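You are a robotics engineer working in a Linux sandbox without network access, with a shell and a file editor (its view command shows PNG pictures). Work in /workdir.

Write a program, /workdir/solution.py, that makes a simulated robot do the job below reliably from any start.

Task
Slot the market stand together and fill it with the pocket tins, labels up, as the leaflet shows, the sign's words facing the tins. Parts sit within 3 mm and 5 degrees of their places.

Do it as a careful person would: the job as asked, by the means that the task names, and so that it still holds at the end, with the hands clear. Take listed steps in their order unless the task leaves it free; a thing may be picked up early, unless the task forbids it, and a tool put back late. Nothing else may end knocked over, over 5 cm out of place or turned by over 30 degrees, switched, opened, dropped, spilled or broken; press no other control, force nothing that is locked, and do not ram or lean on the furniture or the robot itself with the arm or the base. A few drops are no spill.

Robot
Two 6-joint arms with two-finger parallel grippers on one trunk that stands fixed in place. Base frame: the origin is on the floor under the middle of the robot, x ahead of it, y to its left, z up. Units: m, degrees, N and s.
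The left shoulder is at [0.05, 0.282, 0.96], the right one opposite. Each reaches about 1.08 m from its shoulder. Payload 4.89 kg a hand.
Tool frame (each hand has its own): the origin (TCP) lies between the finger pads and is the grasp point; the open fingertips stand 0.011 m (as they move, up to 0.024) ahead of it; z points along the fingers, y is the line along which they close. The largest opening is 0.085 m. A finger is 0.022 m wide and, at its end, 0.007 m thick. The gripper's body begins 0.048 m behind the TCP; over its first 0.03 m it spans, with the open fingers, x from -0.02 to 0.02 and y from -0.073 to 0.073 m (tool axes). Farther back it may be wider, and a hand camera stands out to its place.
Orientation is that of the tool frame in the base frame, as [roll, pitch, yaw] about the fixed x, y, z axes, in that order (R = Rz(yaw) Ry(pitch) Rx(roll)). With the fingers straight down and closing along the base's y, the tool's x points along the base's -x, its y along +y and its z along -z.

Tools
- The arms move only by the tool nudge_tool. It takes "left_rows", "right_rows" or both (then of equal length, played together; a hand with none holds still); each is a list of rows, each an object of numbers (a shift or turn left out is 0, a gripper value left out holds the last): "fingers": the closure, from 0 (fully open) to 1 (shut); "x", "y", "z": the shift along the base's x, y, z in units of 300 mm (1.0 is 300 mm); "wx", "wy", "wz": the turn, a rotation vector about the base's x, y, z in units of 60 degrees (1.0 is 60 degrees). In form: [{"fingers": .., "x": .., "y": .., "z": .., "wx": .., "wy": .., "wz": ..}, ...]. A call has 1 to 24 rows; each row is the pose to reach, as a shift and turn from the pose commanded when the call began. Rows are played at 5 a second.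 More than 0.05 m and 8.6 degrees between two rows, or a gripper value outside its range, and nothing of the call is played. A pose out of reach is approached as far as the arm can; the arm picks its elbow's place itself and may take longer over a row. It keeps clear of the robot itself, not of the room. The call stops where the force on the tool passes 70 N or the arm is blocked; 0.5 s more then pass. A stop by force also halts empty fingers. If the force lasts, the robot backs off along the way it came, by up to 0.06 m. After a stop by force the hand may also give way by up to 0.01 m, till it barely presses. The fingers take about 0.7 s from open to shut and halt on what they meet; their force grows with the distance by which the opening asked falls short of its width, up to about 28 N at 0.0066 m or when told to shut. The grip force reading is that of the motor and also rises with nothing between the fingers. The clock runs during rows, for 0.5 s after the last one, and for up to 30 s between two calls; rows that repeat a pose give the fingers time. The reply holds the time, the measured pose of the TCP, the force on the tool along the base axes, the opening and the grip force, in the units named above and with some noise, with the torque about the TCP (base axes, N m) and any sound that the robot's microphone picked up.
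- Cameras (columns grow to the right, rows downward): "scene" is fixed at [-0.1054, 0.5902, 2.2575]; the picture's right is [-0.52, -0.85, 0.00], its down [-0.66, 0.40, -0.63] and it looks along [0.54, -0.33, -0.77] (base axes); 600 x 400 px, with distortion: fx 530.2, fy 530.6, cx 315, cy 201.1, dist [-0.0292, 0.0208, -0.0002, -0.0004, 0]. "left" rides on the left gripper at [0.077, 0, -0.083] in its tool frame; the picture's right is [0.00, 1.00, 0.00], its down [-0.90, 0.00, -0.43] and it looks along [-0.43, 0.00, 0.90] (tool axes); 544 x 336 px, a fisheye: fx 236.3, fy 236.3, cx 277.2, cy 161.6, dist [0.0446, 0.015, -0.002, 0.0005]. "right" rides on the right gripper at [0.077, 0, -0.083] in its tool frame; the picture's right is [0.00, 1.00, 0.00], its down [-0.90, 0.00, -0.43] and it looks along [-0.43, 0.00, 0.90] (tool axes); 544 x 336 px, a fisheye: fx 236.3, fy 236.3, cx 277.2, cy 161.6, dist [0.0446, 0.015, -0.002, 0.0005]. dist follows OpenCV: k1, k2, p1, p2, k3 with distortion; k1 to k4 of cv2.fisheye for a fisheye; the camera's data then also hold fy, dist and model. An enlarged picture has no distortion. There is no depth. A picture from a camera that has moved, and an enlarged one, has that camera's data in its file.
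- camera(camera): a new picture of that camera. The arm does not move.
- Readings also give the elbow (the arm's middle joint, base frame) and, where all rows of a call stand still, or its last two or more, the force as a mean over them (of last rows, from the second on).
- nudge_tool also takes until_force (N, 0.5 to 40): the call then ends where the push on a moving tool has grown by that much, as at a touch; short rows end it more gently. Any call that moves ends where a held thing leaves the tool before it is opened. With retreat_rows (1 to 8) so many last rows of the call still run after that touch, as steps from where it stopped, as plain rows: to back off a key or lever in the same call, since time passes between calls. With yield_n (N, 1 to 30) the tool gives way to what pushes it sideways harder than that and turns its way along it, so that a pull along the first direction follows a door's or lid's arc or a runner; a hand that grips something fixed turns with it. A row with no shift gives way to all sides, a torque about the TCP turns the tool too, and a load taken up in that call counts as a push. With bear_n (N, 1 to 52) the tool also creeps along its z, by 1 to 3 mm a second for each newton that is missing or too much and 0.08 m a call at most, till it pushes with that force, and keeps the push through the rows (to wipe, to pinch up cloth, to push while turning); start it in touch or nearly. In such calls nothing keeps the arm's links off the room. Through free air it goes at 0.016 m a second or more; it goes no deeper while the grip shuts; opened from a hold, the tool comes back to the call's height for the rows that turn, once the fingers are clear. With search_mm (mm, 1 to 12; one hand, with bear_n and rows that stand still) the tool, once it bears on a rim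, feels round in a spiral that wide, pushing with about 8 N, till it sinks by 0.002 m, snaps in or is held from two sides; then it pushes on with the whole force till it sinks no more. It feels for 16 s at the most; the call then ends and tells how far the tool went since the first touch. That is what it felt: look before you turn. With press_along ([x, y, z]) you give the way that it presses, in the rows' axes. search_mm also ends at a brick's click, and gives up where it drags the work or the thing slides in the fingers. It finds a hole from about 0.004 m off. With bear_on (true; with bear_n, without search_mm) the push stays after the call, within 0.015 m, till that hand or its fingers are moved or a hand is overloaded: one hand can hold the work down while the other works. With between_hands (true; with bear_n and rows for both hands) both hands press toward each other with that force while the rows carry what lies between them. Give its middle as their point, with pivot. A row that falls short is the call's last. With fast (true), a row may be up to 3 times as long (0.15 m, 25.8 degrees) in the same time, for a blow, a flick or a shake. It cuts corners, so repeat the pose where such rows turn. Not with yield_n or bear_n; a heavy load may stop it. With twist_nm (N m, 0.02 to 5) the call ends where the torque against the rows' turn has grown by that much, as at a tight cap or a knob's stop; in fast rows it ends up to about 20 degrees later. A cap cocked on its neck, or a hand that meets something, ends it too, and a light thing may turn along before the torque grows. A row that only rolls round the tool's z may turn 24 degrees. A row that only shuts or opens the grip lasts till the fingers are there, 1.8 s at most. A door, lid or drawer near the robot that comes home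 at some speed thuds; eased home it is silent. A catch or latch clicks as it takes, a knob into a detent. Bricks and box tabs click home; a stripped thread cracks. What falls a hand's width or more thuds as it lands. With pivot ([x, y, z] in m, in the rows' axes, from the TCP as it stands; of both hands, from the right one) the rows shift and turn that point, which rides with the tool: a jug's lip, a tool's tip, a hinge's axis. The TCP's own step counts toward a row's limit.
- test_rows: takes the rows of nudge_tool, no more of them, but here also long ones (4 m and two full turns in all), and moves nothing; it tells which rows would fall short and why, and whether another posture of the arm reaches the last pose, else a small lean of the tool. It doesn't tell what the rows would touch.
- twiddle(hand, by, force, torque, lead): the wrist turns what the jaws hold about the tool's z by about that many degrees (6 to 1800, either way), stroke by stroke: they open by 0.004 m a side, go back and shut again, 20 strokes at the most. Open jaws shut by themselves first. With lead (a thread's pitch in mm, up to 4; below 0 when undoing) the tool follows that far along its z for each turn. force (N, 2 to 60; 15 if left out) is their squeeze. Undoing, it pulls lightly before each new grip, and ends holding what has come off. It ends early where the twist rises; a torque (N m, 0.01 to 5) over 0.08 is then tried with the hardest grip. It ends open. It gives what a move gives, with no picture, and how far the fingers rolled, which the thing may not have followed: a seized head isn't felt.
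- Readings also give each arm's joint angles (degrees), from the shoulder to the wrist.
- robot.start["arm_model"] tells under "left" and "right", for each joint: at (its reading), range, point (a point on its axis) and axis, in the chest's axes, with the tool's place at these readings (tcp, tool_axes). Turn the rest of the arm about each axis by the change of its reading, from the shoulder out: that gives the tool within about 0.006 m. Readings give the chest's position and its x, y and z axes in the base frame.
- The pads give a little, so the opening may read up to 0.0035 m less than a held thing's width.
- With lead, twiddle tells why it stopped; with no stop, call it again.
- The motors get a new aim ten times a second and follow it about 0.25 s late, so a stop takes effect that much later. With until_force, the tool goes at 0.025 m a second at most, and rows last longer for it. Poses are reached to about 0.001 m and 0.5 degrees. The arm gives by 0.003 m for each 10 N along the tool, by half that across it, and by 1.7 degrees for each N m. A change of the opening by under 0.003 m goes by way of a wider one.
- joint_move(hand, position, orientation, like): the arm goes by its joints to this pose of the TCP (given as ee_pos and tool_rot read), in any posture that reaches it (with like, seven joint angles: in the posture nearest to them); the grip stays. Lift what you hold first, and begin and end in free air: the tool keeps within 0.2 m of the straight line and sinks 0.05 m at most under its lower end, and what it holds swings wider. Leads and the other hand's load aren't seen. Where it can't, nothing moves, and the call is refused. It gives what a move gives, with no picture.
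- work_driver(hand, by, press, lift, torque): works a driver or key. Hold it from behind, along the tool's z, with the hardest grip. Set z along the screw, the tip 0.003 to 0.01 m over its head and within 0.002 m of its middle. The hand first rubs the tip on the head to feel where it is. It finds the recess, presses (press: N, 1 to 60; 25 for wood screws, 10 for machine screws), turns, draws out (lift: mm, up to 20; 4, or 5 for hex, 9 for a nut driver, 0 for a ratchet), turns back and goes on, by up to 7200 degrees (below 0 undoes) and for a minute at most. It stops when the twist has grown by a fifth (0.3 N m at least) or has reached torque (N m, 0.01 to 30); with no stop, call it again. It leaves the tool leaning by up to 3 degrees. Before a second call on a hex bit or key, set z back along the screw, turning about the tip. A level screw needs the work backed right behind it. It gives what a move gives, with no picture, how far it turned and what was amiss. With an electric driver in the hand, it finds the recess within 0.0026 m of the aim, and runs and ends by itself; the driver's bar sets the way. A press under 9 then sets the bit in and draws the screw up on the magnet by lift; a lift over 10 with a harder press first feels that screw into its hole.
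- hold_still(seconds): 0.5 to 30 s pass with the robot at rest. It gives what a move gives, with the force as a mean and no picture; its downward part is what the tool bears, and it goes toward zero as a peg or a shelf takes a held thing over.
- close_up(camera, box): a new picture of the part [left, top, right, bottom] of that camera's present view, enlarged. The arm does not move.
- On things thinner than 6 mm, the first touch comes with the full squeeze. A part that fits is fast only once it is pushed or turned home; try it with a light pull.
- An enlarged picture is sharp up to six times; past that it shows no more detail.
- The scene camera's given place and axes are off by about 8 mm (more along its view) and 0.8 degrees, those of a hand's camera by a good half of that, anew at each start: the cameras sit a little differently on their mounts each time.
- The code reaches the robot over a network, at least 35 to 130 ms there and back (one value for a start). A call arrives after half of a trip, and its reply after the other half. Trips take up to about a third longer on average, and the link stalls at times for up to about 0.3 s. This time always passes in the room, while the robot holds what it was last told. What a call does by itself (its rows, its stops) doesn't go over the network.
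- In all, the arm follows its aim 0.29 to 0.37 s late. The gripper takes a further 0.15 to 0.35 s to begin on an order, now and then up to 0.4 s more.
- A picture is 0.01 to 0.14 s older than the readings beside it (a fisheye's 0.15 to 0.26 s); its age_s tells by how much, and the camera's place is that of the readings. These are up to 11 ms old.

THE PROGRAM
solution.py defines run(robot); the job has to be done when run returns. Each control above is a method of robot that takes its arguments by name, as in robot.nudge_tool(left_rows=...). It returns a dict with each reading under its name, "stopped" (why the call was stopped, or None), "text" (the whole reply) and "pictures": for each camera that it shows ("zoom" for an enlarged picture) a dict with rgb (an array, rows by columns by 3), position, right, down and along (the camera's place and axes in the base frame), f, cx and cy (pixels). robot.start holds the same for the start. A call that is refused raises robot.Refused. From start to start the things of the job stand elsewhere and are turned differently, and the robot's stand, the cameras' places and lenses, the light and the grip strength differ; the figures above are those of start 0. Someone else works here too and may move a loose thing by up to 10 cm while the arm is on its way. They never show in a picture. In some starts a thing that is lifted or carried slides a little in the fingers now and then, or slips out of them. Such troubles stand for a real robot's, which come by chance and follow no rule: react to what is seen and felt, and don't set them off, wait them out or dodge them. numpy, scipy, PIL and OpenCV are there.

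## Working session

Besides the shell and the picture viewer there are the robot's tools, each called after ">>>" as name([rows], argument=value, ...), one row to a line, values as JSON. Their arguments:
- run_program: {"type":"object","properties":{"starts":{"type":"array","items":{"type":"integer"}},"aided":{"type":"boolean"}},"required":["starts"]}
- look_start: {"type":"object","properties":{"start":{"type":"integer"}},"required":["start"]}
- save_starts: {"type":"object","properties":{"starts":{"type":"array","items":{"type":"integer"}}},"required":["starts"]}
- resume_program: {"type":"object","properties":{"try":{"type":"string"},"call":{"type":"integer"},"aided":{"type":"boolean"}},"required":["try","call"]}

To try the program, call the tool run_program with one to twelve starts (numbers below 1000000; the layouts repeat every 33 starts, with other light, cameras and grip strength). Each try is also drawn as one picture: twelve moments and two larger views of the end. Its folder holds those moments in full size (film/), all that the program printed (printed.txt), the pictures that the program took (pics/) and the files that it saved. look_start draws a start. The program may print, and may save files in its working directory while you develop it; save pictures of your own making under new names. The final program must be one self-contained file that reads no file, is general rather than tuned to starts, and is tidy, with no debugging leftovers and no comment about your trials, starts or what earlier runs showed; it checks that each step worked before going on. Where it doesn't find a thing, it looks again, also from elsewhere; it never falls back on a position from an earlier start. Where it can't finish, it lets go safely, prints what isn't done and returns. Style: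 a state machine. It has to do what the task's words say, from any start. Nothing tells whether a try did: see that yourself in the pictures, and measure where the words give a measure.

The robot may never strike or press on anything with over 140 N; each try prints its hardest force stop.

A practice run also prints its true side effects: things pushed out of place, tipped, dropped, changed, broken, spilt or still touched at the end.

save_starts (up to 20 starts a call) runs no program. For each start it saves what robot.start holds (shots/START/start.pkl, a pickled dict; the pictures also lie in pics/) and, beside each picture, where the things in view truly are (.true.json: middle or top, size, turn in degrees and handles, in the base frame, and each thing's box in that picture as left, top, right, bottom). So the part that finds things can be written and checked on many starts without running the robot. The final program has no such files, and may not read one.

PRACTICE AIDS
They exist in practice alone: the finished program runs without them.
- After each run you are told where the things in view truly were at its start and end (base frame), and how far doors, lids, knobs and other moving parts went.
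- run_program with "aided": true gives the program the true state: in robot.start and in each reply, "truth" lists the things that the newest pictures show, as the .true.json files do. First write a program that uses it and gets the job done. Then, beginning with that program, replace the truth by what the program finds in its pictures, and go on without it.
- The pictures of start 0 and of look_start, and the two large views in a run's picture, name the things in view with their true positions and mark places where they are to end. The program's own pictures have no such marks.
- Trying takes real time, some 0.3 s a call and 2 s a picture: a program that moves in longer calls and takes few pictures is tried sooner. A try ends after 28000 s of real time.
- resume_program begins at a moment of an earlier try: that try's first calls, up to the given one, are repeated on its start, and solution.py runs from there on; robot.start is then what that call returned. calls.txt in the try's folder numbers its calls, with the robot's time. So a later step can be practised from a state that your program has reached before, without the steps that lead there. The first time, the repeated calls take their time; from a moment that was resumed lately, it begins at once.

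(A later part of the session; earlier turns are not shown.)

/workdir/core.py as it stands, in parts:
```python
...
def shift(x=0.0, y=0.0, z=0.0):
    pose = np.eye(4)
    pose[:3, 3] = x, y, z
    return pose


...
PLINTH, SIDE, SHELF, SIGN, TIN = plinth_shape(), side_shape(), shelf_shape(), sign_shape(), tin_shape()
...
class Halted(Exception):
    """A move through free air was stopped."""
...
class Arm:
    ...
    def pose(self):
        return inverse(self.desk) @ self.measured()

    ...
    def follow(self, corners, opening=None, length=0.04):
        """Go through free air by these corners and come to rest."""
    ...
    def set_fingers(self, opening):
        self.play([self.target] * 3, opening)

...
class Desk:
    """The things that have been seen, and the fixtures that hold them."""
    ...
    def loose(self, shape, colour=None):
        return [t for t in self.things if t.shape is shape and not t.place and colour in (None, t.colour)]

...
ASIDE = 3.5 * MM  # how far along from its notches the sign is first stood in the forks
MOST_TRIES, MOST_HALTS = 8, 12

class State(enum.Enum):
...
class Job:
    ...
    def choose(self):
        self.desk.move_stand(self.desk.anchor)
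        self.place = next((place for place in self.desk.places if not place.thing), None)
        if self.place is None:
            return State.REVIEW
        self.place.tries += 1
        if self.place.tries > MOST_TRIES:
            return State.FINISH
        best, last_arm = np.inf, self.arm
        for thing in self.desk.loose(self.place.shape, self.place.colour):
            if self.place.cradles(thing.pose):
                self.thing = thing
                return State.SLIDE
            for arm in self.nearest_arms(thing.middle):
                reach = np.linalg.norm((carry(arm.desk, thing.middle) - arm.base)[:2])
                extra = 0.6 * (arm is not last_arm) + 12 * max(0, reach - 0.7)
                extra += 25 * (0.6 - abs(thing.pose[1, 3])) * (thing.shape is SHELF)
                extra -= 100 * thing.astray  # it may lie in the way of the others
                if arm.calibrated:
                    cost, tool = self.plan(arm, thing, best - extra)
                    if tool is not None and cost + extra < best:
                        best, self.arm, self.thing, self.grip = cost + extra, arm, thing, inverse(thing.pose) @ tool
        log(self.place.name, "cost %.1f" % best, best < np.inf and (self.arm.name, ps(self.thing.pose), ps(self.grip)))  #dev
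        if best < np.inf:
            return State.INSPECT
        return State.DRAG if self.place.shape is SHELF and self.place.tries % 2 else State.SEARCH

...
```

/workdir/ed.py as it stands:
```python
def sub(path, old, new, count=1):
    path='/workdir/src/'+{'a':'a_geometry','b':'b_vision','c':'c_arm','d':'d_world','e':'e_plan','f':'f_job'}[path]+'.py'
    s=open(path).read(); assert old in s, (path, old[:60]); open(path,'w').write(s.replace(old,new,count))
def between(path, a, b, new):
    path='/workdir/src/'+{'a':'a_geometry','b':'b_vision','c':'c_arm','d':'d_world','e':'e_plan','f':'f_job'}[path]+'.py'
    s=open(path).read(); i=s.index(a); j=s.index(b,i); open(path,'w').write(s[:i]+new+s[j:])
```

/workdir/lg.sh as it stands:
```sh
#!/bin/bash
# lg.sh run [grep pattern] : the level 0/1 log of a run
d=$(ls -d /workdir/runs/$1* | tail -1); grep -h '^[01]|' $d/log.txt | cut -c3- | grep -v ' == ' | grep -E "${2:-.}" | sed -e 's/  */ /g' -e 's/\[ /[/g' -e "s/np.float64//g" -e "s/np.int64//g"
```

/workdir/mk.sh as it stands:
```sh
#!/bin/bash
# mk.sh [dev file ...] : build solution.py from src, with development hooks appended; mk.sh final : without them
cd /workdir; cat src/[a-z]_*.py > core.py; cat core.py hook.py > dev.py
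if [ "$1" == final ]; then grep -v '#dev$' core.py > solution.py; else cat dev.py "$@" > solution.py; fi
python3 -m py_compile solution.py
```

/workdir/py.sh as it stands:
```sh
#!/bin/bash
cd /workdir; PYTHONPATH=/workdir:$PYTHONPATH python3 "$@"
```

```bash
cd /workdir && cat t_plan.py | head -60; (timeout 570 ./py.sh t_plan.py -b $(seq 0 16) > _p1.txt 2>&1 &) ; timeout 570 ./py.sh t_plan.py -b $(seq 17 32) > _p2.txt 2>&1; sleep 5; cat _p1.txt _p2.txt | cut -c1-200 | tail -80
```

```text
from t_dry import *
def world(n):
    f,job=setup(n); D=job.desk; P=job.arms[0].desk; B=inverse(P)
    for t in truth(n):
        nm=t['name']; c=np.array(t['centre'])
        if 'side' in nm: T=B@shift(c[0],c[1],.749)@turn('z',t['yaw']+90); T=placed(turn('z',(heading_of(T)+90)%180-90),T[:3,3]); D.add(Thing(SIDE,T))
        elif 'shelf' in nm: D.add(Thing(SHELF,B@shift(c[0],c[1],.757)@turn('z',t['yaw'])))
        elif 'sign' in nm: T=B@shift(c[0],c[1],.749)@turn('z',t['yaw']); T=placed(turn('z',(heading_of(T)+90)%180-90),T[:3,3]); D.add(Thing(SIGN,T))
        elif nm.endswith('tin'): D.add(Thing(TIN,B@shift(c[0],c[1],c[2]-.0095),nm.split()[0]))
    D.surveyed=True
    for a in job.arms:
        a.calibrated=np.linalg.norm(a.desk[:2,3]-a.base[:2])<1.03; job.park(a)
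    return f,job
if __name__=='__main__':
  brief=sys.argv[1]=='-b'
  for n in map(int,sys.argv[1+brief:]):
    f,job=world(n); D=job.desk; print('start',n,len(D.things),end=' ' if brief else '\n')
    for place in D.places:
        t=time.time()
        if job.choose() is not State.INSPECT:
            print('  ',place.name,'NONE',len(D.loose(place.shape,place.colour)),end=' ' if brief else '\n'); place.thing=Thing(place.shape,place.home()); continue
        arm,thing,grip=job.arm,job.thing,job.grip; tool=thing.pose@grip; job.park(job.other(arm))
        c0=best_pick(arm,thing,grip,job.fixed(thing))[0]
        c,seat=best_put(arm,place,grip,job.fixed(thing)); put=seat@grip
        r=arm.route(shift(z=LIFT)@tool,seat@shift(z=place.depth+HOVER)@grip,loaded_hand(thing.shape,grip),job.fixed(thing)+job.other(arm).solids+[LOW_THINGS])
        line='  %-17s %-5s %.1f+%.1f from %s off %s head %.0f->%.0f tilt %.0f lean %.0f spare %.3f %.3f route %s %.1fs'%(place.name,arm.name,c0,c,(thing.pose[:2,3]*1e3).round(),(grip[:3,3]*1e3).round(),wrap(heading_of(tool)),heading_of(put),np.degrees(np.arcsin(-tool[2,0])),tilt_of(seat),arm.posture(tool)[0],arm.posture(put)[0],r and len(r),time.time()-t)
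        if not brief: print(line)
        elif not r or c0>7 or (c>7 and place.shape is not SIGN): print('\n'+line,end='')
        thing.pose=placed(turn('z',heading_of(seat)),place.home()[:3,3]); place.fill(thing)
    print()
start 17 15 
start 18 15 
start 19 15 
start 20 15 
start 21 15 
start 22 15 
start 23 15 
start 24 15 
start 25 15 
start 26 15 
start 27 15 
start 28 15 
start 29 15 
start 30 15 
start 31 15 
start 32 15 
```

```bash
cd /workdir && sleep 20; cat _p1.txt | cut -c1-200; cat > exp10.py <<'EOF'
# let the top shelf go close to the sign, once; no tins, no sign
places_on0 = places_on
def places_on(plinth): return [p for p in places_on0(plinth) if p.shape in (SIDE, SHELF)]
Job.review = lambda self: State.FINISH
Desk.missing = lambda self: {s for s, n in ((SIDE, 2), (SHELF, 3), (SIGN, 1), (TIN, 9)) if sum(t.shape is s for t in self.things) < n}
carry0 = Job.carry
ONCE = [1]
def carry_(job):
    if job.place.name == 'top shelf' and ONCE:
        ONCE.pop(); arm = job.arm
        sign = job.desk.loose(SIGN)[0]
        way = sign.pose[:3, 1] * np.sign((sign.pose[:3, 3] - job.origin[:3, 3]) @ sign.pose[:3, 1])
        arm.follow([shift(*(0.018 * way)) @ arm.target], length=0.01)
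        arm.set_fingers(0.062); arm.follow([shift(z=0.05) @ arm.target], length=0.01); arm.set_fingers(0)
        raise Halted(arm, 'the held thing left the tool')
    return carry0(job)
Job.carry = carry_
EOF
./mk.sh exp10.py
```

```text
start 0 15 
start 1 15 
start 2 15 
start 3 15 
start 4 15 
start 5 15 
start 6 15 
start 7 15 
start 8 15 
start 9 15 
start 10 15 
start 11 15 
start 12 15 
start 13 15 
start 14 15 
start 15 15 
start 16 15 
```

>>> run_program(starts=[309,310,306,302])

```text
start 309: the program ran to its end; ended at 416 s after 192 calls; force stops 0; side effects: none; picture: runs/032_start309/film.png
truly, at the start (base frame, m): stand plinth middle [0.888, -0.048, 0.751], turned -90.0 degrees; stepped side middle [0.892, -0.411, 0.825], turned -93.0 degrees; stepped side middle [0.89, -0.462, 0.825], turned -93.0 degrees; tin shelf middle [0.869, 0.354, 0.762], turned -2.0 degrees; calendula pocket tin middle [0.894, -0.292, 0.758], turned -93.0 degrees; calendula pocket tin middle [0.798, -0.299, 0.758], turned -64.0 degrees; calendula pocket tin middle [0.977, -0.237, 0.758], turned -19.0 degrees; tin shelf middle [0.866, 0.276, 0.762], turned -2.0 degrees; comfrey pocket tin middle [0.718, 0.04, 0.749], turned 154.0 degrees; comfrey pocket tin middle [0.891, -0.352, 0.758], turned 44.0 degrees; comfrey pocket tin middle [0.974, -0.296, 0.758], turned 81.0 degrees; tin shelf middle [0.863, 0.199, 0.762], turned -2.0 degrees; lavender pocket tin middle [0.857, -0.217, 0.758], turned -158.0 degrees; lavender pocket tin middle [0.717, -0.152, 0.749], turned 125.0 degrees; lavender pocket tin middle [0.971, -0.356, 0.758], turned -179.0 degrees; green sign middle [0.86, 0.129, 0.78], turned -2.0 degrees
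truly, at the end (base frame, m): stand plinth middle [0.888, -0.048, 0.751], turned -90.0 degrees; stepped side middle [0.896, 0.05, 0.824], turned -90.0 degrees; stepped side middle [0.896, -0.146, 0.824], turned -90.0 degrees; tin shelf middle [0.824, -0.049, 0.787], turned -90.0 degrees; calendula pocket tin middle [0.894, -0.293, 0.758], turned -93.0 degrees; calendula pocket tin middle [0.798, -0.299, 0.758], turned -64.0 degrees; calendula pocket tin middle [0.977, -0.237, 0.758], turned -19.0 degrees; tin shelf middle [0.882, -0.048, 0.817], turned -90.0 degrees; comfrey pocket tin middle [0.718, 0.04, 0.749], turned 154.0 degrees; comfrey pocket tin middle [0.891, -0.353, 0.758], turned 44.0 degrees; comfrey pocket tin middle [0.974, -0.297, 0.758], turned 81.0 degrees; tin shelf middle [0.941, -0.049, 0.847], turned 90.0 degrees; lavender pocket tin middle [0.857, -0.217, 0.758], turned -158.0 degrees; lavender pocket tin middle [0.717, -0.152, 0.749], turned 125.0 degrees; lavender pocket tin middle [0.971, -0.357, 0.758], turned -179.0 degrees; green sign middle [0.86, 0.129, 0.78], turned -2.0 degrees
The stand is assembled and filled.
192 416s cpu 67 s

start 310: the program ran to its end; ended at 408 s after 181 calls; force stops 0; side effects: none; picture: runs/032_start310/film.png
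truly, at the start (base frame, m): stand plinth middle [0.838, 0.002, 0.751], turned -90.0 degrees; stepped side middle [0.837, -0.368, 0.825], turned -90.0 degrees; stepped side middle [0.837, -0.42, 0.825], turned -90.0 degrees; tin shelf middle [0.804, 0.394, 0.762], turned 6.0 degrees; calendula pocket tin middle [0.772, -0.246, 0.758], turned 93.0 degrees; calendula pocket tin middle [0.714, -0.263, 0.758], turned -91.0 degrees; calendula pocket tin middle [0.913, -0.19, 0.758], turned -16.0 degrees; tin shelf middle [0.811, 0.317, 0.762], turned 6.0 degrees; comfrey pocket tin middle [0.727, -0.168, 0.758], turned -49.0 degrees; comfrey pocket tin middle [0.686, -0.368, 0.755], turned -169.0 degrees; comfrey pocket tin middle [0.652, -0.257, 0.749], turned 93.0 degrees; tin shelf middle [0.819, 0.239, 0.762], turned 6.0 degrees; lavender pocket tin middle [0.664, -0.034, 0.749], turned -27.0 degrees; lavender pocket tin middle [0.651, -0.141, 0.749], turned 60.0 degrees; lavender pocket tin middle [0.826, -0.167, 0.758], turned 160.0 degrees; green sign middle [0.826, 0.169, 0.78], turned 6.0 degrees
truly, at the end (base frame, m): stand plinth middle [0.838, 0.002, 0.751], turned -90.0 degrees; stepped side middle [0.846, 0.1, 0.824], turned -90.0 degrees; stepped side middle [0.845, -0.096, 0.824], turned -90.0 degrees; tin shelf middle [0.774, 0.002, 0.787], turned -90.0 degrees; calendula pocket tin middle [0.772, -0.246, 0.758], turned 93.0 degrees; calendula pocket tin middle [0.714, -0.263, 0.758], turned -91.0 degrees; calendula pocket tin middle [0.913, -0.19, 0.758], turned -16.0 degrees; tin shelf middle [0.833, 0.002, 0.817], turned -90.0 degrees; comfrey pocket tin middle [0.727, -0.168, 0.758], turned -49.0 degrees; comfrey pocket tin middle [0.686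, -0.368, 0.755], turned -169.0 degrees; comfrey pocket tin middle [0.652, -0.257, 0.749], turned 93.0 degrees; tin shelf middle [0.891, 0.002, 0.847], turned -90.0 degrees; lavender pocket tin middle [0.664, -0.034, 0.749], turned -27.0 degrees; lavender pocket tin middle [0.651, -0.141, 0.749], turned 60.0 degrees; lavender pocket tin middle [0.826, -0.167, 0.758], turned 160.0 degrees; green sign middle [0.826, 0.169, 0.78], turned 6.0 degrees
The stand is assembled and filled.
181 408s cpu 79 s

start 306: the program ran to its end; ended at 399 s after 183 calls; force stops 0; side effects: none; picture: runs/032_start306/film.png
truly, at the start (base frame, m): stand plinth middle [0.838, 0.002, 0.751], turned -90.0 degrees; stepped side middle [0.837, -0.368, 0.825], turned -90.0 degrees; stepped side middle [0.837, -0.42, 0.825], turned -90.0 degrees; tin shelf middle [0.804, 0.41, 0.762], turned 8.0 degrees; calendula pocket tin middle [0.65, -0.004, 0.749], turned -72.0 degrees; calendula pocket tin middle [0.689, -0.355, 0.756], turned 166.0 degrees; calendula pocket tin middle [0.913, -0.19, 0.758], turned -16.0 degrees; tin shelf middle [0.815, 0.333, 0.762], turned 8.0 degrees; comfrey pocket tin middle [0.651, -0.274, 0.749], turned -98.0 degrees; comfrey pocket tin middle [0.716, -0.16, 0.758], turned 105.0 degrees; comfrey pocket tin middle [0.913, -0.25, 0.758], turned 84.0 degrees; tin shelf middle [0.825, 0.256, 0.762], turned 8.0 degrees; lavender pocket tin middle [0.784, -0.173, 0.758], turned -108.0 degrees; lavender pocket tin middle [0.753, -0.25, 0.758], turned 147.0 degrees; lavender pocket tin middle [0.913, -0.31, 0.758], turned -176.0 degrees; green sign middle [0.835, 0.186, 0.78], turned 8.0 degrees
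truly, at the end (base frame, m): stand plinth middle [0.838, 0.002, 0.751], turned -90.0 degrees; stepped side middle [0.845, 0.1, 0.824], turned -90.0 degrees; stepped side middle [0.846, -0.096, 0.824], turned -90.0 degrees; tin shelf middle [0.775, 0.002, 0.787], turned -90.0 degrees; calendula pocket tin middle [0.65, -0.004, 0.749], turned -72.0 degrees; calendula pocket tin middle [0.689, -0.355, 0.756], turned 166.0 degrees; calendula pocket tin middle [0.913, -0.19, 0.758], turned -16.0 degrees; tin shelf middle [0.833, 0.001, 0.817], turned -90.0 degrees; comfrey pocket tin middle [0.651, -0.274, 0.749], turned -98.0 degrees; comfrey pocket tin middle [0.716, -0.16, 0.758], turned 105.0 degrees; comfrey pocket tin middle [0.913, -0.25, 0.758], turned 84.0 degrees; tin shelf middle [0.89, 0.002, 0.847], turned 90.0 degrees; lavender pocket tin middle [0.784, -0.173, 0.758], turned -108.0 degrees; lavender pocket tin middle [0.753, -0.25, 0.758], turned 147.0 degrees; lavender pocket tin middle [0.913, -0.31, 0.758], turned -176.0 degrees; green sign middle [0.835, 0.186, 0.78], turned 8.0 degrees
The stand is assembled and filled.
183 399s cpu 68 s

start 302: the program ran to its end; ended at 381 s after 166 calls; force stops 0; side effects: none; picture: runs/032_start302/film.png
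truly, at the start (base frame, m): stand plinth middle [0.662, 0.523, 0.751], turned -45.0 degrees; stepped side middle [0.923, 0.261, 0.825], turned -45.0 degrees; stepped side middle [0.96, 0.224, 0.825], turned -45.0 degrees; tin shelf middle [0.369, 0.785, 0.762], turned 44.0 degrees; calendula pocket tin middle [0.837, 0.342, 0.758], turned -45.0 degrees; calendula pocket tin middle [0.822, 0.243, 0.758], turned -8.0 degrees; calendula pocket tin middle [0.601, 0.335, 0.749], turned 86.0 degrees; tin shelf middle [0.423, 0.729, 0.762], turned 44.0 degrees; comfrey pocket tin middle [0.704, 0.216, 0.749], turned 100.0 degrees; comfrey pocket tin middle [0.795, 0.167, 0.754], turned 131.0 degrees; comfrey pocket tin middle [0.682, 0.294, 0.756], turned 161.0 degrees; tin shelf middle [0.478, 0.673, 0.762], turned 44.0 degrees; lavender pocket tin middle [0.794, 0.384, 0.758], turned 155.0 degrees; lavender pocket tin middle [0.78, 0.285, 0.758], turned -168.0 degrees; lavender pocket tin middle [0.936, 0.356, 0.758], turned -131.0 degrees; green sign middle [0.527, 0.623, 0.78], turned 44.0 degrees
truly, at the end (base frame, m): stand plinth middle [0.662, 0.523, 0.751], turned -45.0 degrees; stepped side middle [0.598, 0.598, 0.824], turned -45.0 degrees; stepped side middle [0.736, 0.459, 0.824], turned -45.0 degrees; tin shelf middle [0.617, 0.478, 0.787], turned -45.0 degrees; calendula pocket tin middle [0.837, 0.342, 0.758], turned -45.0 degrees; calendula pocket tin middle [0.822, 0.243, 0.758], turned -8.0 degrees; calendula pocket tin middle [0.601, 0.335, 0.749], turned 86.0 degrees; tin shelf middle [0.659, 0.519, 0.817], turned -45.0 degrees; comfrey pocket tin middle [0.704, 0.216, 0.749], turned 100.0 degrees; comfrey pocket tin middle [0.795, 0.167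, 0.754], turned 131.0 degrees; comfrey pocket tin middle [0.682, 0.294, 0.756], turned 161.0 degrees; tin shelf middle [0.7, 0.56, 0.847], turned -45.0 degrees; lavender pocket tin middle [0.794, 0.384, 0.758], turned 155.0 degrees; lavender pocket tin middle [0.78, 0.285, 0.758], turned -168.0 degrees; lavender pocket tin middle [0.936, 0.356, 0.758], turned -131.0 degrees; green sign middle [0.527, 0.623, 0.78], turned 44.0 degrees
The stand is assembled and filled.
166 381s cpu 71 s
```

```bash
cd /workdir && python3 sm.py 032 | cut -c1-170; for s in 309 310 306 302; do echo == $s; ./lg.sh 032_start$s "stand|peck|drag|found shelf|top shelf|support" | cut -c1-150 | awk '$1>30'| grep -v "support" | tail -22; done
```

```text
032_start302 pecks 11111 {'SEARCH': 3, 'RECOVER': 1, 'CHOOSE': 9, 'ALIGN': 5} 166 381s cpu 71 s
     32 88s in hand [ 0.5 0.2 -3.9] [ 0.2 1.3 -0.2] [81. 42.] 194 pad left 0.2
     110 266s HALTED the held thing left the tool
     113 269s top shelf cost inf False
     139 313s top shelf cost inf False
032_start306 pecks 11121 {'SEARCH': 3, 'RECOVER': 1, 'CHOOSE': 9, 'ALIGN': 5} 183 399s cpu 68 s
     124 274s HALTED the held thing left the tool
     127 278s top shelf cost inf False
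     157 334s top shelf cost inf False
     175 380s in hand [ 0.9 0. -1.9] [-0. -4. 0.1] [96.] 121 pad left -1.1
032_start309 pecks 11112 {'SEARCH': 3, 'RECOVER': 1, 'CHOOSE': 9, 'ALIGN': 5} 192 416s cpu 67 s
     126 278s HALTED the held thing left the tool
     130 288s top shelf cost inf False
     160 342s top shelf cost inf False
032_start310 pecks 11111 {'SEARCH': 3, 'RECOVER': 1, 'CHOOSE': 9, 'ALIGN': 5} 181 408s cpu 79 s
     121 287s HALTED the held thing left the tool
     124 290s top shelf cost inf False
     154 344s top shelf cost inf False
== 309
40 101s stand ('[-1.3 1.9 -0.7] [-0.1 -0. -0.1]', '0.98', (83))
45 115s peck [0.5 0.1 -0. ] [0.1 -0. 0. ] [-1.1 -0.3 4. ]
63 145s stand ('[0.4 1.4 -0.3] [-0. 0. -0.]', '0.95', (74))
69 161s peck [0.4 0.4 0.6] [-0.1 -0.2 -0.1] [1.8 0.3 3.4]
86 196s stand ('[1.2 -0.3 -0.1] [-0.2 0. -0.2]', '0.89', (101))
88 203s peck [0.1 0.2 -0.1] [-0.1 -0.1 -0.1] [0.9 0.2 0.5]
105 234s stand None
107 240s peck [-0.1 0.1 -0.1] [-0.4 -0.1 -0. ] [1.2 1.2 0.3]
112 247s top shelf cost 28.6 ('right', '[-26.3 246.4 -4.7] [-0.1 -0.1 -2.3]', '[-15. 0. 18.3] [-180. 45. -180.]')
130 288s found shelf [-27.5 227.1 -4.1] [-0.1 -0.1 -2.6] 0.99 263
130 288s top shelf cost inf False
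160 342s top shelf cost inf False
162 350s drag left [1.4 30. -0.1] [-0.3 0.2 29.5] [179.9 0.4 -179.9] [-0.1 0.3 0.8]
167 358s found shelf [-26.4 245.9 -5.6] [0. 0. 177.] 0.94 234
167 358s top shelf cost -70.9 ('right', '[-26.4 245.9 -5.6] [0. 0. 177.]', '[15. 0. 18.3] [180. 45. -0.]')
179 390s carry top shelf 3.6 [0. 0. 0.] [0. 0. 0.]
181 394s stand None
183 399s peck [-0.2 0.3 11. ] [0. -0.1 -0.2] [0.1 -0.4 0.3]
186 405s peck [0.5 -0.9 1.9] [0. 0. -0.1] [-0.7 -0.1 0.2]
== 310
40 105s stand ('[-0.9 0.4 0.1] [-0. 0. -0.1]', '0.99', (75))
45 136s peck [-0.2 -0.1 0.1] [0. 0. -0.2] [-0.6 -0.4 3.4]
61 164s stand ('[-0.6 0.4 0.4] [-0. -0. 0.1]', '0.95', (61))
67 180s peck [0.4 0.1 -0.4] [0.1 -0.1 -0.1] [-1.8 -0.4 3.2]
84 212s stand ('[0.2 -0.1 0.4] [-0.1 0.2 -0.1]', '0.90', (125))
86 220s peck [-0.6 0.1 -0.1] [0.2 -0.1 0.2] [-0.3 0.1 0. ]
102 248s stand ('[0.4 0.7 -0.1] [0.1 0.1 -0.2]', '0.88', (242))
104 256s peck [-0.5 0.8 -0.1] [0.2 -0.1 0.2] [-0.8 -0. 0.6]
109 262s top shelf cost 16.0 ('left', '[-20.9 237.3 -4.3] [-0.1 0. 5.5]', '[0. 0. 19.1] [180. 35. 180.]')
124 290s found shelf [-18.6 219. -4.8] [-0.2 -0. 5.2] 0.97 257
124 290s top shelf cost inf False
154 344s top shelf cost inf False
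156 352s drag left [-2.7 29.9 -0.1] [0.8 0.1 30.6] [-180. -0.1 -179.9] [-0.1 1.1 1. ]
161 361s found shelf [-18.9 235.6 -4.2] [0.2 -0. -174.8] 0.84 209
161 361s top shelf cost -81.2 ('left', '[-18.9 235.6 -4.2] [0.2 -0. -174.8]', '[-0. -0. 19.1] [180. 35. -0.]')
169 381s carry top shelf 0.6 [0. 0. 0.] [0. 0. 180.]
172 388s stand ('[1.3 0.8 0.2] [-0.1 0.1 -0.1]', '0.71', (116))
175 397s peck [1. 0. 0.1] [-0. -0.1 -0.1] [0.1 -0.4 0.4]
== 306
40 104s stand ('[0.1 -0.3 -0.6] [-0. 0. -0.]', '0.97', (59))
45 118s peck [0.1 -0.2 0.2] [0.1 -0.1 -0.1] [0.2 -0.4 2.6]
61 146s stand ('[-0.6 -0.2 -0.4] [0. -0. 0.]', '0.92', (61))
67 162s peck [0.3 -0.7 0. ] [0.2 -0. -0. ] [1.6 0.9 3.8]
84 196s stand ('[-0.7 0.7 0.4] [-0. 0. -0.]', '0.93', (148))
86 203s peck [-0.3 0.2 -0.4] [-0.1 0.1 -0.3] [0.6 -0.1 1.6]
102 232s stand ('[-0.5 0.7 -0.2] [-0.1 0.1 -0.1]', '0.88', (260))
105 240s peck [0.4 0.9 3. ] [0.1 0.1 0. ] [-1.5 -0.7 -1.1]
106 242s peck [0.7 0.6 -0.2] [-0.1 0.1 0. ] [-1.9 0.3 4.1]
111 248s top shelf cost 17.2 ('left', '[-11.2 254.3 -4.7] [-0.1 -0. 7.9]', '[0. 0. 19.1] [180. 35. 180.]')
127 278s found shelf [-7.6 235.6 -4.9] [0.1 0.1 -169.9] 0.98 260
127 278s top shelf cost inf False
157 334s top shelf cost inf False
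160 346s drag left [-5.3 29.5 -0.1] [0.7 0.3 30.5] [180. 0.3 -134.7] [0.1 -0.6 1.7]
165 354s found shelf [-11.2 256.7 -4.7] [0. 0. -169.8] 0.92 227
165 354s top shelf cost -84.3 ('left', '[-11.2 256.7 -4.7] [0. 0. -169.8]', '[0. 0. 19.2] [180. 30. -0.]')
173 375s carry top shelf 3.8 [0. 0. 0.] [0. 0. 0.]
175 380s stand ('[1.1 -0.7 0.3] [0.1 0.5 -0.2]', '0.86', (329))
177 387s peck [0.1 0.2 0.2] [0.2 -0.1 0.1] [0.5 0.2 1.8]
== 302
34 108s peck [-0.1 -0.3 -0.1] [-0.2 -0.1 -0. ] [1.7 -1.8 3.7]
50 139s stand ('[0.1 0.2 0.4] [0. 0. 0.]', '0.97', (70))
55 156s peck [0.4 0.2 -1. ] [0.2 0. 0.1] [-0.4 0.2 3.4]
72 188s stand ('[0.2 -0.5 0. ] [-0.1 0.1 -0.1]', '0.91', (134))
74 196s peck [0.8 -0.1 -0.1] [0.1 -0.1 0.1] [0.4 0.1 0.6]
91 227s stand ('[0.2 -0.5 -0. ] [-0.2 0.2 0.1]', '0.91', (255))
93 234s peck [0.1 0.7 -0.1] [0.1 -0.1 0. ] [0.2 -0.1 1.3]
98 241s top shelf cost 12.8 ('left', '[-25.1 235.9 -4.9] [-0.1 0. -0.6]', '[0. 0. 16.5] [180. 0. 180.]')
113 269s found shelf [-24.6 218. -4.7] [0.1 0.1 178.7] 0.98 261
113 269s top shelf cost inf False
139 313s top shelf cost inf False
142 327s drag left [0.7 30. -0. ] [0.2 0.1 29.4] [179.8 -0.1 -135. ] [-0.4 0.4 0.4]
147 337s found shelf [-24.2 238.9 -4.9] [0. 0. 179.1] 0.92 229
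147 337s top shelf cost -90.2 ('left', '[-24.2 238.9 -4.9] [0. 0. 179.1]', '[0. 0. 16.5] [180. 0. -0.]')
155 357s carry top shelf 0.6 [0. 0. 0.] [0. 0. 180.]
158 363s stand ('[0.5 -0.5 -0.5] [-0.3 0.2 0.2]', '0.86', (355))
160 371s peck [-0.9 -0.4 -0.2] [-0. -0.3 -0.1] [-0.8 -0.6 0.2]
```

```bash
cd /workdir && cat > _e.py <<'EOF'
from ed import *
sub('f','State.DRAG if self.place.shape is SHELF and self.place.tries % 2 else','State.DRAG if self.place.shape is SHELF else')
sub('f','MOST_TRIES, MOST_HALTS = 8, 12','MOST_TRIES, MOST_HALTS = 10, 12')
EOF
python3 _e.py && ./mk.sh
```

```text
(no output)
```

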